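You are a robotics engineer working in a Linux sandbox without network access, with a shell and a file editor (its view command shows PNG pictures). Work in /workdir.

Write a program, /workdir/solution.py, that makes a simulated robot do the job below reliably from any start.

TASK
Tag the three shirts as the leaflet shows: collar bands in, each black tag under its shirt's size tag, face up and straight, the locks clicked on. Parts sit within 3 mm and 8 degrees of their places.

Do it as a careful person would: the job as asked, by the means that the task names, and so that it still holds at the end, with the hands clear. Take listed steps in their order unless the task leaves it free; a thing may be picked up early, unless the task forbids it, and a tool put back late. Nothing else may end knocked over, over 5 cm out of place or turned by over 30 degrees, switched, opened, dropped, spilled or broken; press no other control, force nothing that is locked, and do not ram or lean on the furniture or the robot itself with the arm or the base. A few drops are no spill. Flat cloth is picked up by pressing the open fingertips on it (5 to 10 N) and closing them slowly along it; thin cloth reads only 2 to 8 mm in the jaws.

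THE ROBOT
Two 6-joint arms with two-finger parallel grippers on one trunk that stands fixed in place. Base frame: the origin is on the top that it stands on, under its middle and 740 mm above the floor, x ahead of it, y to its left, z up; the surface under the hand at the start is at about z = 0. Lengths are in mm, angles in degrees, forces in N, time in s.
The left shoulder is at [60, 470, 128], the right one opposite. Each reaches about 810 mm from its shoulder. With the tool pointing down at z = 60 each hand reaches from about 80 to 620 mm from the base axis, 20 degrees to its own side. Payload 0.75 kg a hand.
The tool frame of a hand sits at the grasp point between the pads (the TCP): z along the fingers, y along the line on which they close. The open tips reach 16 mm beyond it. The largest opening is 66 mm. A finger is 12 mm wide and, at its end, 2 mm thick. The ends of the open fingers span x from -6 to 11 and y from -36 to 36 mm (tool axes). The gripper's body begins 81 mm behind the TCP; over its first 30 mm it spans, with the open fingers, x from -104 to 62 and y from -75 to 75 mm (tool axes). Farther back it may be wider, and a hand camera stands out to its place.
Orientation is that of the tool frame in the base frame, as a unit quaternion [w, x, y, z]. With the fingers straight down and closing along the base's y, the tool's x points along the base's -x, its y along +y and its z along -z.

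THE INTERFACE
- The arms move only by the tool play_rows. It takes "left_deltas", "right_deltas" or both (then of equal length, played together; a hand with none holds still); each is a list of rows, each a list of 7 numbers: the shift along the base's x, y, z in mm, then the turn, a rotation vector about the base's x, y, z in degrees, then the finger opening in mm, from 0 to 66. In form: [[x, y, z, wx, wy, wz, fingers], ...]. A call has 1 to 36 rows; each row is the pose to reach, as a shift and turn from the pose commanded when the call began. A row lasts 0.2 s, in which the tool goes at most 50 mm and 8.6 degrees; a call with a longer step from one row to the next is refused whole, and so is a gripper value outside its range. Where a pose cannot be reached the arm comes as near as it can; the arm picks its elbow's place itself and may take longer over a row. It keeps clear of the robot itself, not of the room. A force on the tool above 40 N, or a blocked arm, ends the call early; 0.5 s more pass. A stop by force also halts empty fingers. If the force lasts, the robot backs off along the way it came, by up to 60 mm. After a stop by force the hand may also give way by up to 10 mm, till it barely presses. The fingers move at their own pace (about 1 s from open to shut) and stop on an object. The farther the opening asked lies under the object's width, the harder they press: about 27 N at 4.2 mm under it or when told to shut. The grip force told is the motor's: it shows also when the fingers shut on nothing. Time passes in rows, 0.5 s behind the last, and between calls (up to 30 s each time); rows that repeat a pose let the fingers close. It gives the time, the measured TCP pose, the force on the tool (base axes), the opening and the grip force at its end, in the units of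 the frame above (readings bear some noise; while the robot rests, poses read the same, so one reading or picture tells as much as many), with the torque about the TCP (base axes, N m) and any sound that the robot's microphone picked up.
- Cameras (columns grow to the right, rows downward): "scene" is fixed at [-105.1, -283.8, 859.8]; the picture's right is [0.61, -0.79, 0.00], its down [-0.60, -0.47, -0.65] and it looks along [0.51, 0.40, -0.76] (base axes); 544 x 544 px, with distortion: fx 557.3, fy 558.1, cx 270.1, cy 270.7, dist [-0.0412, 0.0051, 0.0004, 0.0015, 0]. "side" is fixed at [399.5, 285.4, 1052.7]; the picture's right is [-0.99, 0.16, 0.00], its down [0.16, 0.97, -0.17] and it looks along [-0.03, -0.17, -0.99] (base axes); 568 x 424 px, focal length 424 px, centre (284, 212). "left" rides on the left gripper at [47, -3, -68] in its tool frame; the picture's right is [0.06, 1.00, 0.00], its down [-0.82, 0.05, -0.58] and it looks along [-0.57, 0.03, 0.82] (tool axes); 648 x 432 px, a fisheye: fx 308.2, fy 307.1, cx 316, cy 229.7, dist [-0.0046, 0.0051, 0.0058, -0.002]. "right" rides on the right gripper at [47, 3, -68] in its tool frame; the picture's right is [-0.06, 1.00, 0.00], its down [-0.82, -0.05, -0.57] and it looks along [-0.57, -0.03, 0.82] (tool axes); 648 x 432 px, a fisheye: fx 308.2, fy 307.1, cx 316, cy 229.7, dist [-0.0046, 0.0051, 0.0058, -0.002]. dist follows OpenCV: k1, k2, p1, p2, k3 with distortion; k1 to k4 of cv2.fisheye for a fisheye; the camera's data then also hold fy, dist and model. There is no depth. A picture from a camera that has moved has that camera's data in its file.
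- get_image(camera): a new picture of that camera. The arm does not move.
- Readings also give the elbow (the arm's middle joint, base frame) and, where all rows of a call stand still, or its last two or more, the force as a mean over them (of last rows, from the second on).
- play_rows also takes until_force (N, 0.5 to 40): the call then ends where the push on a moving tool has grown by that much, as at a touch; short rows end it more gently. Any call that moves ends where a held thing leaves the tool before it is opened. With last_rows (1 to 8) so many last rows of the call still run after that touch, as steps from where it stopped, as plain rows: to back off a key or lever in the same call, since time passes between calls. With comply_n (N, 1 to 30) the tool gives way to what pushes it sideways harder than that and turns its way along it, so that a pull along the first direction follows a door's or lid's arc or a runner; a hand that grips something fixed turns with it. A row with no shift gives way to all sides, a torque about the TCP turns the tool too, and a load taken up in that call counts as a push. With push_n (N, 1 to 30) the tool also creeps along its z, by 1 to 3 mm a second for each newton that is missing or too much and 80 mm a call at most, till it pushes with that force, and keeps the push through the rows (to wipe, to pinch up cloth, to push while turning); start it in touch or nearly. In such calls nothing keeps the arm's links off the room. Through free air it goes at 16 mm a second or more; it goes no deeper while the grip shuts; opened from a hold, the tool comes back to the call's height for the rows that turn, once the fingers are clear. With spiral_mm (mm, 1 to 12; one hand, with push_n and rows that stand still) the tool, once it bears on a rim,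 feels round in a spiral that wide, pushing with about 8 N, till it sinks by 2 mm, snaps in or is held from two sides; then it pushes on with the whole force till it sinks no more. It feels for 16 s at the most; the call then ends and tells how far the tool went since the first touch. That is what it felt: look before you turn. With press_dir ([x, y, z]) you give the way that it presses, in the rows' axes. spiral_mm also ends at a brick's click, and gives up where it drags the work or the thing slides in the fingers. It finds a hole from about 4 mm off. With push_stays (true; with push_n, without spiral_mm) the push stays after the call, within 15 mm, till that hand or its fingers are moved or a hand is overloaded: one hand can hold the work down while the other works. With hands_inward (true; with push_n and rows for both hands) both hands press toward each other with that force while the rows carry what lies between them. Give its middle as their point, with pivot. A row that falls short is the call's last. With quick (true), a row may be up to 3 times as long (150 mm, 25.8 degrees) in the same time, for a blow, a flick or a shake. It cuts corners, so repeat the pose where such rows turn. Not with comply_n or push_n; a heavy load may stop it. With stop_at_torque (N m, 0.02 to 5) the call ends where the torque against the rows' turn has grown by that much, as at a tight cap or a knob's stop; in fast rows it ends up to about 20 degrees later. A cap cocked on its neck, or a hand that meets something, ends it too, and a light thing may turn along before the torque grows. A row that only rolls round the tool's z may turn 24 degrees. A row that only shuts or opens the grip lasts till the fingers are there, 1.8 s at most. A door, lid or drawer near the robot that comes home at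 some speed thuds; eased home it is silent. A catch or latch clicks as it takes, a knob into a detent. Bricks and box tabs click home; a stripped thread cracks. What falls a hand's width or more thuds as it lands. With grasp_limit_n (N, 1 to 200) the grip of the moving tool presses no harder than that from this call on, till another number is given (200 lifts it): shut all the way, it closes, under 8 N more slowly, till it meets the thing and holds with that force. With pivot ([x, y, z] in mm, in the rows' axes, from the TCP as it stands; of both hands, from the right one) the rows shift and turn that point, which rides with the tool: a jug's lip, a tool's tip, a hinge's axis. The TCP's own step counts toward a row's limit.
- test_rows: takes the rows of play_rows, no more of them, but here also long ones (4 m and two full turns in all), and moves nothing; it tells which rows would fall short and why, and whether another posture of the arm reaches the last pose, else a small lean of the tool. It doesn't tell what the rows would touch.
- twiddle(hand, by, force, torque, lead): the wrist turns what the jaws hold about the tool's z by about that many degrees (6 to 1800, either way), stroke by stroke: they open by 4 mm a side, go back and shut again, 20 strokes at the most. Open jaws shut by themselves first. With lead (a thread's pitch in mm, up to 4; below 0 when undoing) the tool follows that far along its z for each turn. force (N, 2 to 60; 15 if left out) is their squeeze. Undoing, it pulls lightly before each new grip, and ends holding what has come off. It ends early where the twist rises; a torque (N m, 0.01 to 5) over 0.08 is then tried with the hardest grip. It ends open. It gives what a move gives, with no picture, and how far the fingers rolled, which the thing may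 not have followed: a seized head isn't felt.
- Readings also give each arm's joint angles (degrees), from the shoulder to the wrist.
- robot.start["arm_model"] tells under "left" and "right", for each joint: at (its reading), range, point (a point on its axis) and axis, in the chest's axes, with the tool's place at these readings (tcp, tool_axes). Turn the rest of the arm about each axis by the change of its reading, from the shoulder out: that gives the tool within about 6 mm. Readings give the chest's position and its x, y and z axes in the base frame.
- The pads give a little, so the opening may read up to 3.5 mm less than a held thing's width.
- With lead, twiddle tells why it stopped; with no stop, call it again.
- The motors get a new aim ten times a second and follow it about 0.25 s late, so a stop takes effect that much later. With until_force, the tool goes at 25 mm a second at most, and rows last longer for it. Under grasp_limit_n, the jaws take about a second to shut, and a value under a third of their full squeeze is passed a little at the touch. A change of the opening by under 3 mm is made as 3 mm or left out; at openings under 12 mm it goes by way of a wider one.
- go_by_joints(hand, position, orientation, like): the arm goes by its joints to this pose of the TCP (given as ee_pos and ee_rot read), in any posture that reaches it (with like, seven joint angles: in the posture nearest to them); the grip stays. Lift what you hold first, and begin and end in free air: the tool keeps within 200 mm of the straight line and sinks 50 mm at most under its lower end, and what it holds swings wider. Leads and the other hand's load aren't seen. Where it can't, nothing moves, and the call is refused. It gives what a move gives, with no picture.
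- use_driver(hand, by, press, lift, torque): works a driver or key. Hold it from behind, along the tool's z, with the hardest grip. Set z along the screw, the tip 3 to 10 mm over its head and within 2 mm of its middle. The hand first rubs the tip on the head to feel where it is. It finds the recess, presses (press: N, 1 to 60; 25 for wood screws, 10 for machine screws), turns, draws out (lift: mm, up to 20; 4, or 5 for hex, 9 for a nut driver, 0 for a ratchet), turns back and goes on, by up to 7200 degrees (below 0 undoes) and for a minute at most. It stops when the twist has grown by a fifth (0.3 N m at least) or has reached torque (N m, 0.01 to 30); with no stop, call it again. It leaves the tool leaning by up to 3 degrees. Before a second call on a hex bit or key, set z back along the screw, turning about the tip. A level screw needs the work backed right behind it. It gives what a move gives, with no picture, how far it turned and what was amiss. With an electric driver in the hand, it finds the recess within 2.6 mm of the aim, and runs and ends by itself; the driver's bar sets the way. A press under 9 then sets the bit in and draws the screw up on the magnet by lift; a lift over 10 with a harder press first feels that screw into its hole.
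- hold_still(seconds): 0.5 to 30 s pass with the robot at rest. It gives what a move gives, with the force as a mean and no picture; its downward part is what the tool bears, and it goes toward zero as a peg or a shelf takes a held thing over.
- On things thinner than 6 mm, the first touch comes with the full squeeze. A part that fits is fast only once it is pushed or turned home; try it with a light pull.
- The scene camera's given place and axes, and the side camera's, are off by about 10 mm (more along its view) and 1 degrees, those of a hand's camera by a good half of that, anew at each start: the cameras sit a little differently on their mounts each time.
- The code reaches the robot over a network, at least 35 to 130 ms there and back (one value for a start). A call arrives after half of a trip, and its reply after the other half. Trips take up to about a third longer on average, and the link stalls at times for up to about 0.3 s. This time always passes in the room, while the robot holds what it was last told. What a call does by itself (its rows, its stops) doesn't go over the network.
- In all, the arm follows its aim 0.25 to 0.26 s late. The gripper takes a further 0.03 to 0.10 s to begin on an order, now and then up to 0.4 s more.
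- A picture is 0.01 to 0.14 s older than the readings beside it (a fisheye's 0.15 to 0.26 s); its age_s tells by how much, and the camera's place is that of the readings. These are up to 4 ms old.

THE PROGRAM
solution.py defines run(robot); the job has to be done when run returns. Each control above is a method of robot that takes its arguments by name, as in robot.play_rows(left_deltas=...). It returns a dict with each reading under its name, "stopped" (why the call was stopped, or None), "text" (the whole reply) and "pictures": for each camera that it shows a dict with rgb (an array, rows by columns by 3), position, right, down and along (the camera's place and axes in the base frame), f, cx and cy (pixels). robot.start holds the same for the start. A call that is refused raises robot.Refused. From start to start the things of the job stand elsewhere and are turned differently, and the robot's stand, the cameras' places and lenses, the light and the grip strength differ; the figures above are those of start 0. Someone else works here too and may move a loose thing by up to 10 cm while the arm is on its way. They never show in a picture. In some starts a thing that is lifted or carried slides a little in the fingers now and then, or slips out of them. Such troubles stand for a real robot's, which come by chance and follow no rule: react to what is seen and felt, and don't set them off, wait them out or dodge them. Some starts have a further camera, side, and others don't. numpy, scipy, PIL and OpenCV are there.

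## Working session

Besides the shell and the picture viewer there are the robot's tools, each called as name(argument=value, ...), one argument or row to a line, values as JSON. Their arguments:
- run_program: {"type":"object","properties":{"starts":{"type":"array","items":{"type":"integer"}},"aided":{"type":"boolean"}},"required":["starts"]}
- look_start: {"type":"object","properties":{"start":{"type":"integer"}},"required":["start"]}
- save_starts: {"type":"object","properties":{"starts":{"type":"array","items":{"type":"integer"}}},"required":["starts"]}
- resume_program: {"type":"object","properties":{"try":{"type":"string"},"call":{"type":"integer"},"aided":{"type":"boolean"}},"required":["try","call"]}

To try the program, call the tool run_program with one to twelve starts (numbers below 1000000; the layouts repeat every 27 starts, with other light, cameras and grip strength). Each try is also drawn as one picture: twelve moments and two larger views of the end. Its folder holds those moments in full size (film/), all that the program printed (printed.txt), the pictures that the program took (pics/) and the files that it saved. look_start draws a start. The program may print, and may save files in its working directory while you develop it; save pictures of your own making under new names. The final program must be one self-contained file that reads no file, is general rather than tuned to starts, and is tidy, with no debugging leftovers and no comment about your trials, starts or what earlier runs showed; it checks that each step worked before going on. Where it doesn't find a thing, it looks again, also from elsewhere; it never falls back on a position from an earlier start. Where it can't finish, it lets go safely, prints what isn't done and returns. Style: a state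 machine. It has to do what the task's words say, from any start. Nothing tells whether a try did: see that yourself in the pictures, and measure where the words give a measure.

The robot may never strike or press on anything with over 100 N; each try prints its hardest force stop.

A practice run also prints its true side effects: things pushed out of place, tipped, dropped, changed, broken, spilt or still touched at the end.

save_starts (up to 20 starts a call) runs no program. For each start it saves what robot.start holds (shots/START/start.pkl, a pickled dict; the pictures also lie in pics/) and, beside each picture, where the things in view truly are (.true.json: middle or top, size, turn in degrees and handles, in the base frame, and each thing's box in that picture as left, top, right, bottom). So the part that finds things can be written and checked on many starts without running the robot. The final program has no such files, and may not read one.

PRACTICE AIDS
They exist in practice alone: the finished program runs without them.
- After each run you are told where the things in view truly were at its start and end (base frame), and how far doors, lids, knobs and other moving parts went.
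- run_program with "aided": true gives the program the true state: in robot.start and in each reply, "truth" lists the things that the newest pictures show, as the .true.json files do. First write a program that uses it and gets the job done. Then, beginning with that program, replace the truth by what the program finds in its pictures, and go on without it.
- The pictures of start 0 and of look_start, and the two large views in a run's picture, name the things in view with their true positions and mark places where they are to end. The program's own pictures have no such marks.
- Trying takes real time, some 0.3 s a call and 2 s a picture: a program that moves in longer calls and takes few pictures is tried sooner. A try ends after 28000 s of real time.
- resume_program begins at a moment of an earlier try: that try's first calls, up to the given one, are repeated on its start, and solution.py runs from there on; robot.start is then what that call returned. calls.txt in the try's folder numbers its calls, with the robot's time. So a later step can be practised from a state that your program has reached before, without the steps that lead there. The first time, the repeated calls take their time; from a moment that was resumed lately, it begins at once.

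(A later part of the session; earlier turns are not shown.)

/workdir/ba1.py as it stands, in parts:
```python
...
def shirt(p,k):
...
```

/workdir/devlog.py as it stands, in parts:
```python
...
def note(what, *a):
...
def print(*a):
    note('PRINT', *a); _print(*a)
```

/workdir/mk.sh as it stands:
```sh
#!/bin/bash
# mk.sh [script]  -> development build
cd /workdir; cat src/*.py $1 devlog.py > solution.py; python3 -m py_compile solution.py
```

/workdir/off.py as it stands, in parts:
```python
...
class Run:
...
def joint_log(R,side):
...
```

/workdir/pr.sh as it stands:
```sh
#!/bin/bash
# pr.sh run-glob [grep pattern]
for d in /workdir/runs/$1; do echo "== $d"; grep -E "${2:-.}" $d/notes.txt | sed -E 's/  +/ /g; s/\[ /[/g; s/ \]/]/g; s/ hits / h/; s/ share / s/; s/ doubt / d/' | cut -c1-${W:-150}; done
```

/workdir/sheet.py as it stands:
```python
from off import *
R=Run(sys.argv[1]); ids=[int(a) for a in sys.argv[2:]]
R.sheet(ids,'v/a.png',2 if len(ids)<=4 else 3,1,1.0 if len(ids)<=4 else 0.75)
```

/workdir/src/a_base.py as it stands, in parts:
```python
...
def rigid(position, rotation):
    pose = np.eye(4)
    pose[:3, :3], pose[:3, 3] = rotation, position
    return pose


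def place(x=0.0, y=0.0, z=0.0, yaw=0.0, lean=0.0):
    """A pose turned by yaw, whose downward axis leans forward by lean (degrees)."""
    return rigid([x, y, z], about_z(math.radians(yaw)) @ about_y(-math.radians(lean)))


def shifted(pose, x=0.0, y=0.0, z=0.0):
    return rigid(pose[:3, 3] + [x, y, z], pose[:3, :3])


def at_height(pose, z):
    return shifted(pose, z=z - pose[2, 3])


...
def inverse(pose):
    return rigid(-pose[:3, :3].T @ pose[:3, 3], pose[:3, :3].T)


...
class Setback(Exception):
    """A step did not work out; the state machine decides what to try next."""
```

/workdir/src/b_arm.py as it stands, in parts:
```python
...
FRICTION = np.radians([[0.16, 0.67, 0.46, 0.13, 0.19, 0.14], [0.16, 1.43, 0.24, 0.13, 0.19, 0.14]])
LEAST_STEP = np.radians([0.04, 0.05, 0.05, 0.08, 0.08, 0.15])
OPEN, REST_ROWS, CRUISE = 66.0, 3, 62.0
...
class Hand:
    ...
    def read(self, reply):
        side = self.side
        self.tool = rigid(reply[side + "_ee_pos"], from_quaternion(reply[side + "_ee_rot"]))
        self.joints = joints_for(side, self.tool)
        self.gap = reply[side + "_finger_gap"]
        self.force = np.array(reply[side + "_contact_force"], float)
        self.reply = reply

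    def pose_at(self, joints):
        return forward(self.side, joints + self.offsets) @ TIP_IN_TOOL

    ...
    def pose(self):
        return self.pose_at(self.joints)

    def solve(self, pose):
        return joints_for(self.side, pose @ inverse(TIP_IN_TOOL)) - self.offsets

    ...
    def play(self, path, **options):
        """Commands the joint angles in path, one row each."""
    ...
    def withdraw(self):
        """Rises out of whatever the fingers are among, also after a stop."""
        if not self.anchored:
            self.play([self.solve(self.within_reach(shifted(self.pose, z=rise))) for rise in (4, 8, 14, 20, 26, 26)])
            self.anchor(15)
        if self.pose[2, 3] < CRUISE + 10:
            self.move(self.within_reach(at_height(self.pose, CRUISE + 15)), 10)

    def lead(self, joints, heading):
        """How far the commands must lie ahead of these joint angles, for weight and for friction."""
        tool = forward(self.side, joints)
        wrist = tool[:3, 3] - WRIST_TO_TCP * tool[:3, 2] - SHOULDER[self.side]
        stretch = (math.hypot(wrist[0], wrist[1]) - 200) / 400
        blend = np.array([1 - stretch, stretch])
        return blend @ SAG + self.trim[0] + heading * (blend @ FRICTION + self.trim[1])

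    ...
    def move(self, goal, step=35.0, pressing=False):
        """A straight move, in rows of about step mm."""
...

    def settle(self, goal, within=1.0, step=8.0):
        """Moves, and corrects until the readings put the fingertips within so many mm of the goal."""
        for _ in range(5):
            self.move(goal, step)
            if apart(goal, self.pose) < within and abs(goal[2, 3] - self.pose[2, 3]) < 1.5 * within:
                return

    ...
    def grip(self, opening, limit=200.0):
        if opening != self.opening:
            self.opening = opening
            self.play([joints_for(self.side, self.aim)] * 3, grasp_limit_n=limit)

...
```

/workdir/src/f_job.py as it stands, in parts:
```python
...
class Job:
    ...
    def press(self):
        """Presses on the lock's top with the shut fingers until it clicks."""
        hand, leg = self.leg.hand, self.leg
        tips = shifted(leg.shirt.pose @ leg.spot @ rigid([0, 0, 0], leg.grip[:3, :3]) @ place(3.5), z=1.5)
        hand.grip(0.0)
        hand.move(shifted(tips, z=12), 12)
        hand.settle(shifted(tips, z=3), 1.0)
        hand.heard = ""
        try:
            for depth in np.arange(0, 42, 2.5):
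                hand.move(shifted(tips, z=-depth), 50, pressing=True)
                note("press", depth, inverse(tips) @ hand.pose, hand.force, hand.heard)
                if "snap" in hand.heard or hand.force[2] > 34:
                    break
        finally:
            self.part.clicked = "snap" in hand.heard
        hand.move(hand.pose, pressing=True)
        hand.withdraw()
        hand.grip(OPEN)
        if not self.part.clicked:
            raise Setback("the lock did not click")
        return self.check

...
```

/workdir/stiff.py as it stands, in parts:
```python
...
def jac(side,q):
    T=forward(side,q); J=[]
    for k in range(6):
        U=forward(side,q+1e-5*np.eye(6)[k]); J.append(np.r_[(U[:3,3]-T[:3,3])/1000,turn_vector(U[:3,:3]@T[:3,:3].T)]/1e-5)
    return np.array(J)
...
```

```bash
cd /workdir && cat stiff.py; python3 stiff.py 2>&1 | tail -30; for s in 8 9 10 12; do W=110 ./pr.sh 028_start$s ' (PRINT)|snap|press (12.5|25.0|40.0)'; done
```

```text
from off import *
def jac(side,q):
    T=forward(side,q); J=[]
    for k in range(6):
        U=forward(side,q+1e-5*np.eye(6)[k]); J.append(np.r_[(U[:3,3]-T[:3,3])/1000,turn_vector(U[:3,:3]@T[:3,:3].T)]/1e-5)
    return np.array(J)
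if __name__=='__main__':
 for s in (4,7,9):
  R=Run(f'024_start{s}')
  for side in ('left','right'):
    L=[e for e in joint_log(R,side) if 'cmd' in e]
    k=[i for i,e in enumerate(L) if e['r']['stopped']]; L=L[:k[0]] if k else L
    tau=np.array([jac(side,np.radians(e['q']))@np.r_[e['r'][side+'_contact_force'],e['r'][side+'_torque']] for e in L])
    d=np.array([e['cmd'][-1]-e['q'] for e in L]); q=np.radians([e['q'] for e in L])
    out=[]
    for j in range(6):
        X=np.c_[tau[:,j],np.ones(len(L)),np.sin(q[:,1]),np.sin(q[:,1]+q[:,2])] if j in (1,2) else np.c_[tau[:,j],np.ones(len(L))]
        c=np.linalg.lstsq(X,d[:,j],rcond=None)[0]; out.append(f'{np.round(c,2)} r{np.std(d[:,j]-X@c):.2f}/{np.std(d[:,j]):.2f}')
    print(s,side,len(L),' '.join(out))
4 left 201 [-0.11  0.04] r0.19/0.20 [-0.25 -0.44 -0.74 -0.24] r0.77/1.00 [-0.11  0.16  0.02 -0.63] r0.33/0.50 [0.04 0.04] r0.19/0.19 [ 0.02 -0.01] r0.32/0.32 [-3.65e+08  8.00e-02] r0.28/0.28
4 right 191 [-0.1  -0.01] r0.17/0.20 [-0.19  1.07 -0.3  -2.23] r0.99/1.19 [-0.12  0.04  0.14 -0.39] r0.36/0.57 [-0.06 -0.08] r0.21/0.21 [ 0.06 -0.14] r0.39/0.41 [-2.34e+08  5.00e-02] r0.27/0.27
7 left 165 [-0.07  0.01] r0.17/0.17 [-0.27 -0.59 -1.04 -0.31] r0.72/1.06 [-0.12  1.27  0.33 -1.7 ] r0.26/0.53 [0.05 0.04] r0.23/0.23 [ 0.07 -0.04] r0.33/0.35 [-1.53e+09  5.00e-02] r0.31/0.31
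7 right 178 [-0.08 -0.01] r0.11/0.12 [-0.19  2.9   0.07 -4.3 ] r0.85/1.45 [-0.09  1.26  0.15 -1.75] r0.37/0.54 [-0.29 -0.04] r0.21/0.22 [ 0.05 -0.28] r0.57/0.58 [-3.48e+09  2.00e-02] r0.24/0.24
9 left 195 [-0.16  0.05] r0.15/0.17 [-0.27 -0.49 -0.4  -0.17] r0.74/0.92 [-0.11  0.2  -0.15 -0.56] r0.27/0.45 [0.13 0.07] r0.22/0.22 [ 0.04 -0.08] r0.32/0.33 [-20.55   0.03] r0.26/0.26
9 right 112 [-0.13 -0.03] r0.15/0.19 [-0.09  1.62 -0.29 -2.71] r0.94/0.99 [-0.1   0.79  0.04 -1.27] r0.31/0.54 [ 0.21 -0.03] r0.19/0.20 [0.05 0.03] r0.30/0.33 [-2.5e+09 -7.0e-02] r0.27/0.27
== /workdir/runs/028_start8
c353 v150 press 12.5 [3.4 -3.2 -1.6 0. -1.5 1.] [-2.3 2.8 25.3] 
c356 v150 PRINT Setback: the left arm was stopped: stopped in row 3 (left hand): the force on the tool passed 
c369 v153 press 2.5 [1.1 -0.4 -0.7 0.3 -0.5 0.3] [-3.9 2.1 10.4] snap
c411 v162 press 12.5 [-0.6 2.3 -1. -0. -0.6 -0.9] [-6.2 -7.8 13.1] 
c416 v162 press 25.0 [-0.1 2.7 -0.9 -0.1 -0.6 -1.] [-1.7 3.9 30.2] 
c423 v162 PRINT Setback: the lock did not click
c435 v165 press 2.5 [-0.4 0.7 -0.7 -0.2 -0.2 -0.4] [3.2 13.4 15.4] snap
c480 v175 press 12.5 [2.5 3.9 -1. -0.2 -0.9 -1.2] [-2. 0. 24.1] 
c486 v175 PRINT Setback: the lock did not click
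c501 v178 press 12.5 [3.2 3.9 -1.3 -0.2 -1.2 -1.2] [-3. -1.7 24.2] 
c505 v178 PRINT Setback: the lock did not click
c518 v181 press 12.5 [4. 4.9 -1.8 -0.4 -1.2 -1.3] [-3.1 -4. 21.2] 
c522 v181 press 22.5 [0.1 10.9 -11.3 -0.2 -1.2 -1.9] [3.3 6.7 17.5] snap
== /workdir/runs/028_start9
c299 v139 PRINT Setback: the lock is not where it was
c358 v156 PRINT Setback: the left arm was stopped: stopped in row 3 (left hand): the force on the tool passed 
c371 v159 press 2.5 [-0.3 0.1 -0.5 -0.3 -0.1 0.1] [-3.3 1.4 12.1] snap
c411 v168 press 12.5 [-0.2 2.2 -0.6 -0.1 -0.4 -0.9] [2.8 11.6 19.1] 
c416 v168 press 25.0 [1.5 5.7 -1.6 0. -1. -2.2] [2.1 10.2 24.3] 
c422 v168 press 40.0 [3.6 8.6 -6.3 -0.5 -1.7 -3.2] [1.3 8.1 30.2] 
c425 v168 PRINT Setback: the lock did not click
c428 v171 PRINT The lock does not sit on shirt 4.
c489 v198 press 12.5 [0.6 5.1 -1.5 0.1 -0.7 -1.4] [-3. 0.9 21.] 
c494 v198 PRINT Setback: the right arm was stopped: stopped in row 3 (right hand): the force on the tool passe
c509 v201 press 7.5 [-0.2 0.1 -1.4 -0.2 -0.4 -0.4] [-2. -0.7 18.5] snap
c516 v204 PRINT Setback: the lock is not where it was
c536 v220 PRINT Setback: the lock is not where it was
c572 v249 PRINT Setback: no lock is in sight and in reach
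== /workdir/runs/028_start10
c320 v143 press 5.0 [-0.8 -1. -0.8 0.1 -0.3 0.4] [-3.3 0.9 19.4] snap
c361 v152 press 12.5 [0.2 2.9 -0.5 0.1 -0.6 -0.9] [2.6 11.9 19.1] 
c366 v152 press 25.0 [0.5 4.7 -1. -0.2 -0.9 -1.8] [1.4 8.5 26.9] 
c372 v152 press 40.0 [2.8 9. -5.9 -0.2 -2. -3.2] [1.7 8. 27.8] 
c375 v152 PRINT Setback: the lock did not click
c378 v155 PRINT The lock does not sit on shirt 4.
c444 v190 press 7.5 [0.3 1.6 -1.5 -0.2 -0.5 -0.4] [-1.7 2. 16.8] snap
c449 v192 PRINT Setback: no lock is in sight and in reach
c474 v216 PRINT Setback: no lock is in sight and in reach
c499 v240 PRINT Setback: no lock is in sight and in reach
c524 v264 PRINT Setback: no lock is in sight and in reach
c549 v288 PRINT Setback: no lock is in sight and in reach
c574 v312 PRINT Setback: no lock is in sight and in reach
c599 v336 PRINT Setback: no lock is in sight and in reach
c624 v360 PRINT Setback: no lock is in sight and in reach
== /workdir/runs/028_start12
c372 v157 press 5.0 [0.5 -1.4 -0.3 0.2 -0.6 0.5] [-2. -0.8 16.3] snap
c408 v166 press 12.5 [2.5 3.8 -0.9 -0.2 -1. -0.7] [5.2 13.7 18.2] 
c413 v166 press 25.0 [3.9 4.8 -1.8 -0.3 -1.9 -1.5] [2.5 8.9 21.6] 
c416 v166 press 32.5 [4.3 8.3 -7.3 -0.3 -2.5 -2.3] [3.4 11.2 19.6] snap
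c454 v175 PRINT Setback: the right arm was stopped: stopped in row 4 (right hand): the force on the tool passe
```

```bash
cd /workdir && cat > t.py <<'E'
from stiff import *
import re
for s,calls in ((7,range(380,400)),(7,range(329,341)),(9,range(404,423))):
  R=Run(f'028_start{s}')
  for side in ('left','right'):
    L=[e for e in joint_log(R,side) if 'cmd' in e and e['call'] in calls]
    for e in L:
        F=np.r_[e['r'][side+'_contact_force'],e['r'][side+'_torque']]
        tau=jac(side,np.radians(e['q']))@F
        print(s,side[0],e['call'],'q',e['q'].round(1),'d',(e['cmd'][-1]-e['q']).round(2),'tau',tau.round(1),e['r'].get('heard') or '')
E
python3 t.py | sed -E 's/  +/ /g; s/\[ /[/g; s/ \]/]/g'
```

```text
7 r 380 q [68.3 46.4 50.1 -8.1 70.6 37.7] d [-0.01 -1.97 0.14 -0.26 -0.29 0.1] tau [0.6 -0.1 -1.9 0.1 -1.9 0.] 
7 r 381 q [68.3 46.3 50.8 -8.4 70.3 37.9] d [-0.03 -1.88 -0.46 0.03 -0.02 -0.12] tau [-0.1 3.9 4.2 0.2 2.2 0.] 
7 r 382 q [68.2 45.9 50.8 -8.2 70.2 37.8] d [0.05 -1.53 -0.5 -0.16 0.06 0.12] tau [0.1 2.3 2.9 0.2 1.8 0.] 
7 r 383 q [68.2 46.4 50.7 -8.2 70.1 37.7] d [0.17 -0.48 0.19 -0.25 -0.44 0.18] tau [-0.1 -0.3 2.3 0.1 2.4 0.] 
7 r 384 q [68.2 46.3 50.9 -8.4 69.8 38.1] d [-0.02 -1.7 0.32 -0.09 -0.51 0.05] tau [1.2 -5.7 -7.2 -0.1 -4.3 0.] 
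7 r 385 q [68.3 46.1 51.4 -8.6 69.3 38.2] d [-0.06 -0.03 0.13 0.08 -0.41 -0.] tau [1. -6.9 -4.7 -0. -1.3 0.] 
7 r 386 q [68.3 46.2 51.3 -8.6 69.1 38.1] d [-0.25 0.01 0.47 0.19 -0.61 0.14] tau [0.9 -9.3 -7.5 -0.3 -2.8 0.] 
7 r 387 q [68.3 45.9 51.9 -8.6 68.3 38.2] d [-0.24 0.37 0.14 0.16 -0.23 -0.04] tau [1.1 -10.1 -8.1 -0.2 -3.1 0.] 
7 r 388 q [68.3 45.9 51.9 -8.6 68.1 38.2] d [-0.24 0.46 0.39 0.17 -0.4 0.02] tau [1. -11. -8.4 -0.3 -2.9 0.] 
7 r 389 q [68.3 45.7 52.4 -8.7 67.5 38.1] d [-0.22 0.76 0.23 0.2 -0.2 0.43] tau [1.1 -12.1 -9.1 -0.3 -3. 0.] 
7 r 390 q [68.3 45.6 52.6 -8.8 67.1 38.3] d [-0.23 0.98 0.25 0.26 -0.13 0.31] tau [1.2 -12.3 -9.2 -0.3 -3. 0.] 
7 r 391 q [68.3 45.8 52.3 -8.7 67.3 38.3] d [-0.2 0.94 0.81 0.13 -0.71 0.35] tau [1.2 -12.9 -9.1 -0.3 -2.6 0.] 
7 r 392 q [68.3 45.7 52.6 -8.7 66.7 38.4] d [-0.18 1.2 0.73 0.1 -0.47 0.37] tau [1. -13.8 -9.9 -0.4 -3.1 0.] 
7 r 393 q [68.3 45.7 52.7 -8.7 66.5 38.5] d [-0.2 1.35 0.88 -0. -0.61 0.27] tau [1.3 -13.6 -9.4 -0.3 -2.7 0.] 
7 r 394 q [68.3 45.5 53. -8.8 66.2 38.6] d [-0.21 1.63 0.81 0.14 -0.66 0.28] tau [1. -15.3 -10.5 -0.5 -2.9 0.] 
7 r 395 q [68.3 45.4 53.3 -8.8 65.6 38.6] d [-0.21 1.85 0.73 0.19 -0.48 0.3] tau [1. -16.2 -11.1 -0.5 -3.1 0.] 
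7 r 396 q [68.3 45.4 53.3 -8.9 65.4 38.7] d [-0.21 1.99 0.94 0.2 -0.65 0.34] tau [0.9 -13.6 -7.8 -0.3 -1.2 0.] 
7 r 397 q [68.3 45.5 53.4 -8.9 65.1 38.7] d [-0.23 2.12 1.09 0.24 -0.62 0.33] tau [1.2 -17.5 -11.7 -0.5 -3.1 0.] 
7 r 398 q [68.3 45.9 53.6 -9. 63.5 39.] d [-0.23 1.81 1.03 0.27 0.58 0.13] tau [1.3 -12.5 -9.8 -0.3 -3.6 0.] 
7 r 399 q [68.3 45.7 54.1 -9. 63. 39.1] d [-0.2 2.16 0.79 0.23 1.08 -0.1] tau [0.4 -9.1 -4.5 -0.3 -0.1 0.] 
7 l 329 q [-45.2 -13.1 131.2 15.2 51.7 -45.9] d [0.28 -0.69 -0.58 -0.4 0.27 0.66] tau [0.6 0.9 0.4 0.3 -0.2 0.] 
7 l 330 q [-40.9 -5.5 129.4 15.7 44.9 -43.3] d [-0.09 -0.9 -0.32 0.01 0.05 0.24] tau [0.1 -0.8 -2.5 0.3 -1.1 0.] 
7 l 331 q [-41.1 -4.6 130.3 16.2 43.1 -43.8] d [0.05 -0.75 -0.4 -0.03 -0.08 0.17] tau [0.1 0.7 0.6 -0. 0.1 0.] 
7 l 332 q [-41. -4.3 130.6 16.4 42.4 -44.1] d [-0.06 0.18 0.09 0.1 -0.33 0.1] tau [-0.2 -2.7 -1.9 0.1 -0. 0.] 
7 l 333 q [-41. -4.3 130.7 16.6 42.1 -44.3] d [0.02 0.52 0.19 0.08 -0.53 0.28] tau [-0.3 -5. -3.5 0.3 -0.4 0.] 
7 l 334 q [-41. -4.4 130.8 16.6 41.8 -43.8] d [-0.02 0.89 0.34 0.27 -0.79 -0.4] tau [-0.4 -5.5 -3.4 0.2 0.2 0.] 
7 l 335 q [-41.1 -4.3 131. 16.9 41.1 -44.2] d [-0.12 1.19 0.35 0.05 -0.64 -0.4] tau [0.1 -6.3 -4.3 0.5 0. 0.] 
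7 l 336 q [-41.1 -4.3 131. 17.1 40.8 -44.3] d [0.09 1.47 0.54 0.02 -0.86 -0.5] tau [-0.1 -7.2 -5.3 0.5 -0.2 0.] 
7 l 337 q [-41.2 -4.3 131.1 17.4 40.5 -45.] d [0.27 1.8 0.66 -0.27 -1.11 -0.1] tau [-0.6 -10.9 -8.5 0.7 -0.7 0.] 
7 l 338 q [-41.3 -4.3 131. 17.5 40.9 -44.9] d [0.08 -0.73 -0.33 -0.08 -0.25 0.05] tau [0.1 0.5 0.2 0. -0.1 0.] 
7 l 339 q [-41.2 -8.4 127.8 15.7 48.1 -42.5] d [-0.04 -0.57 -0.54 -0.08 -0.17 0.25] tau [0.8 0.9 2.6 0.1 1.2 0.] 
7 l 340 q [-41.2 -8.4 127.8 15.7 48.1 -42.3] d [-0.01 -0.55 -0.54 -0.07 -0.15 0.04] tau [0.5 1.2 2.9 -0.1 1.2 0.] 
9 r 404 q [69. 45. 52.9 -12.3 76.7 70.9] d [-0.01 -1.82 -0.57 -0.23 0.09 0.1] tau [0.4 -1.2 -3.2 -0.2 -2.5 0.] 
9 r 405 q [68.9 44.7 52.9 -12.1 76.6 70.9] d [0.03 -1.6 -0.55 -0.31 0.09 0.12] tau [0.6 -1.4 -2.8 -0. -2. 0.] 
9 r 406 q [69. 44.8 53.1 -12.4 76.1 70.9] d [-0.03 -0.37 -0.15 -0.31 -0.14 0.23] tau [0.4 -3.2 -2.8 -0.2 -1.1 0.] 
9 r 407 q [69. 44.8 53.1 -12.3 76. 70.9] d [0.01 -0.29 0.13 -0.21 -0.37 0.47] tau [0.9 -6.3 -5.4 -0.3 -2.1 0.] 
9 r 408 q [69. 44.8 53.3 -12.4 75.8 71.] d [-0.06 -0.13 0.28 -0.09 -0.53 0.47] tau [1.3 -7.6 -5.9 -0.2 -1.9 0.] 
9 r 409 q [69. 44.6 53.7 -12.3 75.2 71.] d [-0.2 0.17 0.14 -0.28 -0.36 0.55] tau [0.6 -6.1 -2.8 -0.2 0.4 0.] 
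9 r 410 q [69. 44.6 53.8 -12.4 75.1 71.2] d [-0.06 0.28 0.34 -0.35 -0.65 0.44] tau [1.3 -11.2 -8.8 -0.6 -2.9 0.] 
9 r 411 q [69. 44.4 54.2 -12.5 74.7 71.3] d [-0.26 0.61 0.19 -0.13 -0.57 0.45] tau [1.4 -11.7 -9. -0.6 -2.8 0.] 
9 r 412 q [69.1 44.4 54.1 -12.5 74.4 71.3] d [-0.27 0.7 0.46 -0.13 -0.66 0.51] tau [1. -9. -5.6 -0.3 -0.9 0.] 
9 r 413 q [69. 44.4 54.3 -12.5 73.9 71.2] d [-0.25 0.89 0.55 -0.19 -0.54 0.79] tau [1.1 -11.3 -7.6 -0.5 -1.7 0.] 
9 r 414 q [69.1 44.4 54.4 -12.6 73.6 71.2] d [-0.27 1.04 0.66 -0.13 -0.53 0.82] tau [1.3 -13.6 -10.1 -0.7 -3. 0.] 
9 r 415 q [69. 44.3 54.6 -12.6 73.2 71.2] d [-0.22 1.24 0.76 -0.14 -0.56 0.92] tau [1.8 -14.4 -10.1 -0.6 -2.6 0.] 
9 r 416 q [69. 44.1 55. -12.7 72.8 71.3] d [-0.22 1.57 0.61 -0.13 -0.48 0.94] tau [1.4 -14.7 -10.4 -0.8 -2.7 0.] 
9 r 417 q [69. 44. 55.3 -12.8 72.3 71.5] d [-0.25 1.83 0.52 0. -0.35 0.9] tau [1.3 -16.2 -11.5 -0.9 -3. 0.] 
9 r 418 q [69.1 44.1 55.1 -12.9 72.5 72.1] d [-0.28 1.88 0.91 0.19 -0.85 0.4] tau [1.1 -14.5 -9. -0.8 -1.5 0.] 
9 r 419 q [69.1 44. 55.3 -13.1 72.1 72.3] d [-0.3 2.09 0.91 0.33 -0.79 0.27] tau [1.6 -16.9 -11. -0.8 -2.3 0.] 
9 r 420 q [69.1 43.9 55.6 -13.1 71.6 72.2] d [-0.26 2.35 0.85 0.34 -0.71 0.23] tau [1.4 -19.4 -13.1 -1.1 -3. 0.] 
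9 r 421 q [69. 43.9 55.6 -13.1 71.3 71.9] d [-0.22 2.51 0.96 0.32 -0.67 0.88] tau [1. -19.9 -13.6 -1.3 -3.2 0.] 
9 r 422 q [68.9 44.2 55.7 -13.1 70.8 72.1] d [-0.12 2.37 1.08 0.28 -0.54 0.75] tau [1.3 -18.1 -11.9 -1. -2.5 0.] 
```

```bash
cd /workdir && python3 - <<'E'
import re
p='src/b_arm.py'; s=open(p).read()
s=s.replace("LEAST_STEP =","COMPLIANCE = np.radians([0.17, 0.2, 0.1, 0.3, 0.15, 0.0])  # per N m\nLEAST_STEP =")
s=s.replace('''    def settle(self,''','''    def bear_down(self, pose, force):
        """Loads the joints so that the fingertips, in touch over this spot, press straight down with about this force."""
        joints = self.solve(at_height(pose, self.pose[2, 3]))
        levers = np.array([self.pose_at(joints)[2, 3] - self.pose_at(joints + 1e-3 * axis)[2, 3] for axis in np.eye(6)])
        self.play([joints + self.lead(joints, np.array([0, 1, 1, 0, 0, 0]) * min(force / 6, 1)) + COMPLIANCE * levers * force] * 4)

    def settle(self,''')
open(p,'w').write(s)
p='src/f_job.py'; s=open(p).read()
a=s.index('        tips = shifted(leg.shirt.pose @ leg.spot @ rigid'); b=s.index('        if not self.part.clicked:\n            raise Setback("the lock did not click")')
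s=s[:a]+'''        tips = shifted(leg.shirt.pose @ leg.spot @ rigid([0, 0, 0], leg.grip[:3, :3]) @ place(5.5), z=1.5)
        hand.grip(0.0)
        hand.move(shifted(tips, z=12), 12)
        hand.settle(shifted(tips, z=3), 1.0)
        hand.heard = ""
        try:
            hand.move(shifted(tips, z=-1), 1.5)
            for force in (*range(4, 35, 3), 0):
                hand.bear_down(tips, 0 if "snap" in hand.heard else force)
                note("press", force, inverse(tips) @ hand.pose, hand.force, hand.heard)
                if "snap" in hand.heard:
                    hand.bear_down(tips, 0)
                    break
        finally:
            self.part.clicked = "snap" in hand.heard
        hand.withdraw()
        hand.grip(OPEN)
'''+s[b:]
open(p,'w').write(s)
E
echo 'STEPS[:3] = []' > lo.py; ./mk.sh lo.py
```

```text
(no output)
```

run_program(
  starts=[7,8,9],
  aided=true,
)

```text
start 7: the program ran to its end; ended at 385 s after 212 calls; force stops 0; side effects: none; picture: runs/029_start7/film.png
truly, at the start (base frame, mm): shirt board middle [267.0, 82.0, 20.0], turned -95.0 degrees; collar band middle [230.0, 497.0, 10.0], turned -106.0 degrees; black hang tag middle [488.0, 364.0, 14.0], turned -89.0 degrees; size six tag middle [492.0, 118.0, 14.0], turned -89.0 degrees; collar band middle [311.0, 468.0, 10.0], turned -94.0 degrees; black hang tag middle [489.0, 200.0, 14.0], turned -89.0 degrees; size four tag middle [495.0, -46.0, 14.0], turned -89.0 degrees; collar band middle [417.0, 478.0, 10.0], turned -63.0 degrees; black hang tag middle [491.0, 36.0, 14.0], turned -89.0 degrees; size eight tag middle [489.0, 282.0, 14.0], turned -89.0 degrees; tag lock middle [513.0, -126.0, 12.0], turned 91.0 degrees; tag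 lock middle [477.0, -169.0, 12.0], turned 91.0 degrees; tag lock middle [514.0, -210.0, 12.0], turned 91.0 degrees; tag rack middle [493.0, 84.0, 7.0], turned -89.0 degrees; thumb nut middle [310.0, -425.0, 7.0], turned 90.0 degrees; eyelet middle [370.0, -425.0, 8.0], turned 90.0 degrees
truly, at the end (base frame, mm): shirt board middle [267.0, 82.0, 20.0], turned -95.0 degrees; collar band middle [230.0, 497.0, 10.0], turned -106.0 degrees; black hang tag middle [488.0, 364.0, 14.0], turned -89.0 degrees; size six tag middle [492.0, 118.0, 14.0], turned -89.0 degrees; collar band middle [311.0, 468.0, 10.0], turned -94.0 degrees; black hang tag middle [489.0, 200.0, 14.0], turned -89.0 degrees; size four tag middle [495.0, -46.0, 14.0], turned -89.0 degrees; collar band middle [417.0, 478.0, 10.0], turned -63.0 degrees; black hang tag middle [491.0, 36.0, 14.0], turned -89.0 degrees; size eight tag middle [489.0, 282.0, 14.0], turned -89.0 degrees; tag lock middle [323.0, 291.0, 35.0], turned 85.0 degrees; tag lock middle [304.0, 78.0, 35.0], turned 130.0 degrees; tag lock middle [286.0, -134.0, 35.0], turned 83.0 degrees; thumb nut middle [310.0, -425.0, 7.0], turned 90.0 degrees; thumb nut middle [250.0, -425.0, 7.0], turned 90.0 degrees; eyelet middle [370.0, -425.0, 8.0], turned 90.0 degrees
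Setback: the lock did not click
Setback: row 1 steps farther than a row can; nothing moved
Setback: row 1 steps farther than a row can; nothing moved

start 8: the program ran to its end; ended at 392 s after 205 calls; force stops 0; side effects: none; picture: runs/029_start8/film.png
truly, at the start (base frame, mm): shirt board middle [290.0, 27.0, 20.0], turned -93.0 degrees; collar band middle [193.0, 462.0, 10.0], turned -105.0 degrees; black hang tag middle [518.0, 396.0, 14.0], turned -92.0 degrees; size six tag middle [512.0, 150.0, 14.0], turned -92.0 degrees; collar band middle [315.0, 428.0, 10.0], turned -114.0 degrees; black hang tag middle [513.0, 232.0, 14.0], turned -92.0 degrees; size four tag middle [509.0, -14.0, 14.0], turned -92.0 degrees; collar band middle [401.0, 480.0, 10.0], turned -84.0 degrees; black hang tag middle [507.0, 68.0, 14.0], turned -92.0 degrees; size eight tag middle [515.0, 314.0, 14.0], turned -92.0 degrees; tag lock middle [523.0, -94.0, 12.0], turned 88.0 degrees; tag lock middle [486.0, -135.0, 12.0], turned 88.0 degrees; tag lock middle [521.0, -178.0, 12.0], turned 88.0 degrees; tag rack middle [512.0, 116.0, 7.0], turned -92.0 degrees; tagging leaflet middle [689.0, 152.0, 133.0], turned -89.0 degrees; thumb nut middle [310.0, -425.0, 7.0], turned 90.0 degrees
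truly, at the end (base frame, mm): shirt board middle [289.0, 27.0, 20.0], turned -93.0 degrees; collar band middle [193.0, 462.0, 10.0], turned -105.0 degrees; black hang tag middle [518.0, 396.0, 14.0], turned -92.0 degrees; size six tag middle [512.0, 150.0, 14.0], turned -92.0 degrees; collar band middle [315.0, 428.0, 10.0], turned -114.0 degrees; black hang tag middle [513.0, 232.0, 14.0], turned -92.0 degrees; size four tag middle [509.0, -14.0, 14.0], turned -92.0 degrees; collar band middle [401.0, 480.0, 10.0], turned -84.0 degrees; black hang tag middle [507.0, 68.0, 14.0], turned -92.0 degrees; size eight tag middle [515.0, 314.0, 14.0], turned -92.0 degrees; tag lock middle [339.0, 238.0, 35.0], turned 84.0 degrees; tag lock middle [326.0, 25.0, 35.0], turned 88.0 degrees; tag lock middle [314.0, -188.0, 35.0], turned 84.0 degrees; thumb nut middle [310.0, -425.0, 7.0], turned 90.0 degrees; thumb nut middle [250.0, -425.0, 7.0], turned 90.0 degrees; eyelet middle [370.0, -425.0, 8.0], turned 90.0 degrees
Setback: the lock does not go over the pin

start 9: the program ran to its end; ended at 328 s after 170 calls; force stops 0; side effects: none; picture: runs/029_start9/film.png
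truly, at the start (base frame, mm): shirt board middle [265.0, 51.0, 20.0], turned -88.0 degrees; collar band middle [196.0, 497.0, 10.0], turned -90.0 degrees; black hang tag middle [487.0, 374.0, 14.0], turned -90.0 degrees; size six tag middle [490.0, 128.0, 14.0], turned -90.0 degrees; collar band middle [293.0, 480.0, 10.0], turned -99.0 degrees; black hang tag middle [488.0, 210.0, 14.0], turned -90.0 degrees; size four tag middle [493.0, -36.0, 14.0], turned -90.0 degrees; collar band middle [374.0, 439.0, 10.0], turned -93.0 degrees; black hang tag middle [489.0, 46.0, 14.0], turned -90.0 degrees; size eight tag middle [487.0, 292.0, 14.0], turned -90.0 degrees; tag lock middle [511.0, -116.0, 12.0], turned 90.0 degrees; tag lock middle [475.0, -158.0, 12.0], turned 90.0 degrees; tag lock middle [511.0, -200.0, 12.0], turned 90.0 degrees; tag rack middle [492.0, 94.0, 7.0], turned -90.0 degrees; thumb nut middle [250.0, -425.0, 7.0], turned 90.0 degrees; thumb nut middle [310.0, -425.0, 7.0], turned 90.0 degrees
truly, at the end (base frame, mm): shirt board middle [265.0, 51.0, 20.0], turned -88.0 degrees; collar band middle [196.0, 497.0, 10.0], turned -90.0 degrees; black hang tag middle [487.0, 374.0, 14.0], turned -90.0 degrees; size six tag middle [490.0, 128.0, 14.0], turned -90.0 degrees; collar band middle [293.0, 480.0, 10.0], turned -99.0 degrees; black hang tag middle [488.0, 210.0, 14.0], turned -90.0 degrees; size four tag middle [493.0, -36.0, 14.0], turned -90.0 degrees; collar band middle [374.0, 439.0, 10.0], turned -93.0 degrees; black hang tag middle [489.0, 46.0, 14.0], turned -90.0 degrees; size eight tag middle [487.0, 292.0, 14.0], turned -90.0 degrees; tag lock middle [295.0, 265.0, 35.0], turned 93.0 degrees; tag lock middle [302.0, 52.0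, 35.0], turned 105.0 degrees; tag lock middle [309.0, -161.0, 35.0], turned 83.0 degrees; thumb nut middle [310.0, -425.0, 7.0], turned 90.0 degrees; thumb nut middle [250.0, -425.0, 7.0], turned 90.0 degrees; eyelet middle [370.0, -425.0, 8.0], turned 90.0 degrees
```

```bash
cd /workdir && W=110 ./pr.sh '029_start[78]' ' (cap|press|PRINT)|check lock'
```

```text
== /workdir/runs/029_start7
c68 v24 cap [1. -0.6 5.4 0.3 -0.1 -0.] [4.5 -1.1 -0.8]
c74 v26 check lock h48 s0.96 d0.48/0.10 [0.2 -0.1 1.6 -0. -0. -0.] [([323.0, 291.0, 37.0], 85.0, 0)]
c79 v26 press 4 [0.1 -1. -0. -0.2 -0.2 0.1] [1.6 -1.2 7.3] 
c80 v26 press 7 [0. -1. -0. -0.4 -0.2 0.2] [0.2 -1. 13.3] 
c81 v26 press 10 [-0.1 -1.1 -0.4 -0.3 -0.1 0.3] [-0.5 -0.6 11.7] 
c82 v26 press 13 [-0.1 -1.1 -0.4 -0.1 -0.2 0.1] [0.2 -2.3 17.4] 
c83 v26 press 16 [-0.6 -1.6 -0.5 -0.3 0. 0.3] [-1.7 -0.8 14.9] 
c84 v26 press 19 [-0.6 -1.7 -0.7 -0.3 -0.1 0.4] [1.5 -5. 21.] 
c85 v26 press 22 [-1.5 -2.1 -1.3 -0.1 0.1 0.2] [-1.4 -0.1 18.1] 
c86 v26 press 25 [-1.5 -2.1 -1.4 0. -0.1 0.2] [1.1 -5. 29.9] 
c87 v26 press 28 [-1.5 -2.1 -1.4 0. -0.1 0.2] [-3.6 -2.3 27.5] 
c88 v26 press 31 [-1.5 -2.3 -1.4 -0.1 -0.1 0.3] [-2.6 -2.5 32.7] 
c89 v26 press 34 [-1.5 -2.2 -1.4 -0.2 -0.1 0.2] [-0.4 -4.1 31.9] 
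c90 v26 press 0 [-1.4 -2.1 -1.4 -0.3 -0.1 0.3] [-1.3 -2.6 2.1] 
c92 v26 PRINT Setback: the lock did not click
c95 v29 check lock h35 s0.70 d0.50/0.10 [0. -0.6 -0.3 0. -0. 0.] [([322.0, 290.0, 35.0], 85.0, 7)]
c100 v29 press 4 [0.7 -0.3 -1. -0.1 -0.2 -0.] [1.1 -0.3 -1.9] snap
c105 v31 check lock h47 s0.94 d0.48/0.10 [0.1 -0.2 0.3 -0. 0. -0.] [([323.0, 291.0, 35.0], 85.0, 0)]
c121 v36 cap [1. -0. 5.3 0.1 -0.2 -0.] [5.9 12.3 1.6]
c127 v38 check lock h49 s0.98 d0.50/0.10 [0.2 -0.1 1.4 -0. 0. 0.] [([304.0, 78.0, 37.0], 128.0, 0)]
c132 v38 press 4 [0.3 0.6 -0.3 0.3 -0.2 -0.2] [7.5 18.4 11.9] 
c133 v38 press 7 [-0.1 0.1 -0.1 -0. -0.2 0.1] [-6.8 -16.4 6.5] 
c134 v38 press 10 [0.3 0.5 -0.4 0. -0.2 -0.] [3.9 9.3 16.7] 
c135 v38 press 13 [0.1 0.5 -0.3 0.1 -0.1 -0.1] [-6.3 -14.6 11.8] 
c136 v38 press 16 [0.2 0.4 -0.3 0.2 -0.2 0.1] [2. 4.8 17.6] 
c137 v38 press 19 [-0.8 1.9 -1.2 -0. -0.1 -0.1] [-4.8 -13.1 13.9] 
c138 v38 press 22 [-0.8 1.9 -1.3 -0. -0.1 -0.1] [4.5 15.9 27.1] 
c139 v38 press 25 [-0.7 2. -1.3 0.1 -0.1 -0.1] [3.6 12.4 27.5] 
c140 v38 press 28 [-0.7 2. -1.3 0.2 -0.1 -0.1] [1.6 6.1 27.2] 
c141 v38 press 31 [-0.7 2. -1.3 0.2 -0.2 -0.1] [-1.1 0.3 27.2] 
c142 v38 press 34 [-0.7 2. -1.3 0.2 -0.2 -0.1] [2.2 9. 32.6] 
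c142 v38 PRINT Setback: row 1 steps farther than a row can; nothing moved
c148 v41 check lock h41 s0.82 d0.48/0.10 [0. -0.6 -0.2 -0. -0. -0.] [([304.0, 78.0, 35.0], 131.0, 5)]
c154 v41 press 4 [-0.3 -0.3 -0.9 -0.1 -0.1 0.1] [-1.5 -2.9 3.9] 
c155 v41 press 7 [-0.4 -0.2 -1. -0.1 -0.1 0.1] [-0.9 -1.6 9.7] 
c156 v41 press 10 [-0.4 -0.2 -1. -0.1 -0.1 0.1] [-0.2 2.3 12.4] 
c157 v41 press 13 [-0.3 -0.1 -1. -0.1 -0.1 0.1] [3.5 9.9 17.6] 
c158 v41 press 16 [-0.2 -0. -1. 0. -0.2 0.1] [0.4 2.3 16.6] 
c159 v41 press 19 [-0.2 -0. -1. 0. -0.2 0.1] [1.1 5.8 21.1] 
c160 v41 press 22 [-0.2 -0. -1. 0. -0.2 0.1] [-4. -7.6 18.6] 
c161 v41 press 25 [-0.2 -0. -1. 0. -0.2 0.1] [1.5 4.3 22.2] 
c162 v41 press 28 [-0.3 0.1 -1. 0. -0.2 0.1] [0. 3.7 24.5] 
c163 v41 press 31 [-0.3 0.1 -1.1 0. -0.2 0.1] [-3.9 -4.3 27.6] snap
c163 v41 PRINT Setback: row 1 steps farther than a row can; nothing moved
c169 v44 check lock h49 s0.98 d0.50/0.10 [0.1 -0.1 0.3 -0. -0. 0.] [([304.0, 78.0, 35.0], 130.0, 0)]
c184 v49 cap [0.2 -0.2 7.7 0.1 -0.2 -0.3] [-2.6 -5.3 -0.1]
c188 v50 cap [1. -0.1 4.5 -0.2 0. -0.1] [2.7 5.1 0.2]
c194 v52 check lock h48 s0.96 d0.50/0.10 [0.1 -0.3 1.9 -0. 0. 0.] [([286.0, -134.0, 37.0], 82.0, 0)]
c199 v52 press 4 [0.4 0.8 -0.1 0.1 -0.1 -0.1] [-0.3 0.9 6.1] 
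c200 v52 press 7 [0.3 0.3 -0.1 0.1 -0.1 0.] [-1.2 -2.5 8.7] 
c201 v52 press 10 [0.4 0.5 -0.2 0.1 -0.1 0.] [0.4 2.2 14.3] 
c202 v52 press 13 [0.4 0.5 -0.3 0.2 -0.1 -0.] [0.8 1. 13.9] 
c203 v52 press 16 [-0.4 0.3 -1. 0.2 -0.1 -0.] [2. 6.4 17.5] snap
c208 v54 check lock h46 s0.92 d0.49/0.10 [0. -0.1 0.4 -0. 0. 0.] [([286.0, -134.0, 35.0], 83.0, 0)]
== /workdir/runs/029_start8
c67 v27 cap [1. -0.2 5.4 -0.1 -0.4 0.] [0.5 1.8 -3.4]
c73 v29 check lock h48 s0.96 d0.45/0.10 [0.1 -0.1 1.8 -0. 0. -0.] [([339.0, 238.0, 37.0], 84.0, 0)]
c78 v29 press 4 [0.2 -0.9 0.3 -0.2 0. 0.1] [2.3 -2. 5.8] 
c79 v29 press 7 [0.1 -0.9 0.1 -0.4 0. 0.1] [3.6 -6.6 14.4] 
c80 v29 press 10 [0. -0.8 0.1 -0.4 0. 0.1] [0. -0.4 12.2] 
c81 v29 press 13 [0. -0.9 0.1 -0.4 0. 0.1] [2.9 -4.9 17.] 
c82 v29 press 16 [0.3 -0.7 -0.2 -0.3 -0.2 0.1] [3.9 -5.4 20.6] 
c83 v29 press 19 [-0.5 -0.4 -0.9 -0.2 -0.1 0.1] [-1.1 -1.4 17.9] snap
c88 v31 check lock h47 s0.94 d0.45/0.10 [0.1 -0.2 0.4 -0. 0. 0.] [([339.0, 238.0, 35.0], 84.0, 0)]
c111 v36 cap [0.5 2.6 9. 0.1 -0.4 -0.5] [8. 20.9 7.4]
c119 v37 cap [-0.1 1.7 9.1 0.2 -0.4 -0.3] [-1.2 -1.6 2.]
c123 v38 cap [-2. 1.4 9.3 0.3 0. -0.2] [-1.7 -4.5 -0.3]
c131 v39 cap [0. 2.2 8.8 0.3 -0.3 -0.3] [-0.5 2. 4.6]
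c131 v39 PRINT Setback: the lock does not go over the pin
c142 v43 cap [2.2 -0.8 2.2 0. -0.2 -0.] [9.7 19.5 1.7]
c148 v45 check lock h45 s0.90 d0.48/0.10 [0.1 -0.1 1.6 0. 0. -0.] [([327.0, 25.0, 37.0], 83.0, 0)]
c154 v45 press 4 [-0.4 -0.8 0.3 -0.1 0. 0.2] [-2.2 -4.3 2.3] 
c155 v45 press 7 [-0.6 -0.8 0.1 -0.1 0. 0.2] [-5.7 -15.4 4.8] 
c156 v45 press 10 [-0.4 -0.8 0. 0. -0.1 0.2] [-0.6 0.2 10.5] 
c157 v45 press 13 [-0.5 -0.7 -0.1 0. -0.2 0.2] [3.2 7.4 14.7] 
c158 v45 press 16 [-0.3 -0.7 -1. 0. -0.2 0.2] [-5.8 -14.9 11.1] snap
c163 v47 check lock h48 s0.96 d0.47/0.10 [0.1 -0.1 0.1 -0. -0. -0.] [([326.0, 25.0, 35.0], 88.0, 0)]
c179 v52 cap [1.3 0.4 5.6 0.1 -0.2 -0.2] [1.7 -1.4 -2.]
c185 v54 check lock h49 s0.98 d0.49/0.10 [0.2 0.1 1.4 -0. -0. -0.] [([314.0, -187.0, 37.0], 84.0, 0)]
c190 v54 press 4 [0.6 -0.3 0.1 0.1 -0. -0.1] [-1.3 -1. 3.1] 
c191 v54 press 7 [0.5 -0.2 -0. 0.1 -0. -0.1] [0.8 3.4 10.4] 
c192 v54 press 10 [0.6 -0.3 -0.2 0.2 -0. -0.1] [-0.9 0.4 12.3] 
c193 v54 press 13 [0.7 -0.4 -0.2 0.3 -0.2 -0.1] [0.1 1.7 13.5] 
c194 v54 press 16 [0.8 -0.4 -0.2 0.3 -0.2 -0.1] [1.5 4.3 17.6] 
c195 v54 press 19 [0.8 -0.4 -0.3 0.3 -0.2 -0.1] [-1.6 -0.1 17.5] 
c196 v54 press 22 [0.3 -1.1 -0.1 0.3 -0. 0.] [-3. -3. 19.5] 
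c197 v54 press 25 [0.4 -1.1 -0.1 0.1 -0. 0.] [0.5 0.5 23.8] 
c198 v54 press 28 [0.1 -0.7 -1. 0.3 -0. 0.] [-1.1 -0.4 22.7] snap
c203 v56 check lock h48 s0.96 d0.47/0.10 [0.1 -0.1 0.2 -0. -0. -0.] [([314.0, -188.0, 35.0], 84.0, 0)]
```

```bash
cd /workdir && W=130 ./pr.sh '029_start8' '.' | grep -v filter | sed -n '/^c88 /,/^c148 /p'; python3 sheet.py 029_start8 35 36 37 43
```

```text
c88 v30 shirt 6 h159 s1.00 d0.20/0.18 [0.2 -0.1 0.1 -0. 0. -0.]
c88 v31 check lock h47 s0.94 d0.45/0.10 [0.1 -0.2 0.4 -0. 0. 0.] [([339.0, 238.0, 35.0], 84.0, 0)]
c88 v31 choose lock right grip [0. 0. -9. -0. -16. 0.] turn -0 -> 4 [0. 0. 20. -0.] final True
c91 v32 part lock h45 s0.90 d1.25/0.48 [1.2 -0.9 -1.3 -0. 0. -0.]
c93 v33 part lock h46 s0.92 d0.74/0.46 [0.8 0.3 0.4 -0. -0.1 0.]
c99 v33 gap 12.2
c101 v34 held lock h18 s1.00 d0.77/1.94 [-0.1 0.3 0.9 -0. 0.1 -0.]
c103 v35 held lock h18 s1.00 d0.77/1.94 [-0. 0. 0. -0. -0. 0.]
c103 v35 shirt 4 h128 s0.99 d0.22/0.20 [-0.5 0.7 0.7 0.3 0.2 -0.]
c105 v36 held lock h18 s1.00 d0.78/1.94 [-0. -0. 0. -0. -0. 0.]
c105 v36 shirt 4 h129 s0.97 d0.15/0.15 [0.4 0.1 0.5 0. 0.1 -0.]
c111 v36 cap [0.5 2.6 9. 0.1 -0.4 -0.5] [8. 20.9 7.4]
c113 v37 held lock h17 s0.94 d0.82/1.94 [-0.1 0. 0.1 -0. -0.1 0.]
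c113 v37 shirt 4 h127 s0.98 d0.15/0.15 [-0.1 -0.2 -0.1 -0.2 -0. -0.]
c119 v37 cap [-0.1 1.7 9.1 0.2 -0.4 -0.3] [-1.2 -1.6 2.]
c121 v38 held lock h18 s1.00 d0.77/1.94 [0. 0. 0. -0. -0. 0.]
c121 v38 shirt 4 h125 s0.98 d0.15/0.15 [0.2 -0.2 0. 0. -0. 0.2]
c123 v38 cap [-2. 1.4 9.3 0.3 0. -0.2] [-1.7 -4.5 -0.3]
c125 v39 held lock h18 s1.00 d0.76/1.94 [0.1 -0. -0. 0. -0. -0.]
c125 v39 shirt 4 h131 s0.98 d0.15/0.15 [-0. 0.4 0.1 0. -0. -0.1]
c131 v39 cap [0. 2.2 8.8 0.3 -0.3 -0.3] [-0.5 2. 4.6]
c131 v39 PRINT Setback: the lock does not go over the pin
c134 v41 spot shirt 4 h139 s0.98 d0.17/0.15 [328.5 28. 22.7 -3.1 -0.1 0.]
c134 v41 spot shirt 8 h77 s0.86 d1.44/0.45 [318.2 -184.6 23.9 -3.8 0.2 1.1]
c136 v42 held lock h17 s0.94 d0.77/1.94 [0.2 -0. -0.1 0. -0. -0.]
c136 v42 shirt 4 h130 s0.98 d0.22/0.20 [-0.7 1. -0.6 0. 0. -0.1]
c138 v43 held lock h17 s1.00 d0.80/1.94 [-0. -0. 0. 0. -0.1 -0.]
c138 v43 shirt 4 h131 s0.98 d0.15/0.15 [0.4 0.2 0.4 -0.1 0.1 0.1]
c142 v43 cap [2.2 -0.8 2.2 0. -0.2 -0.] [9.7 19.5 1.7]
c148 v44 shirt 4 h159 s1.00 d0.20/0.19 [-0.4 -0.5 -0. 0.1 -0.1 -0.1]
```

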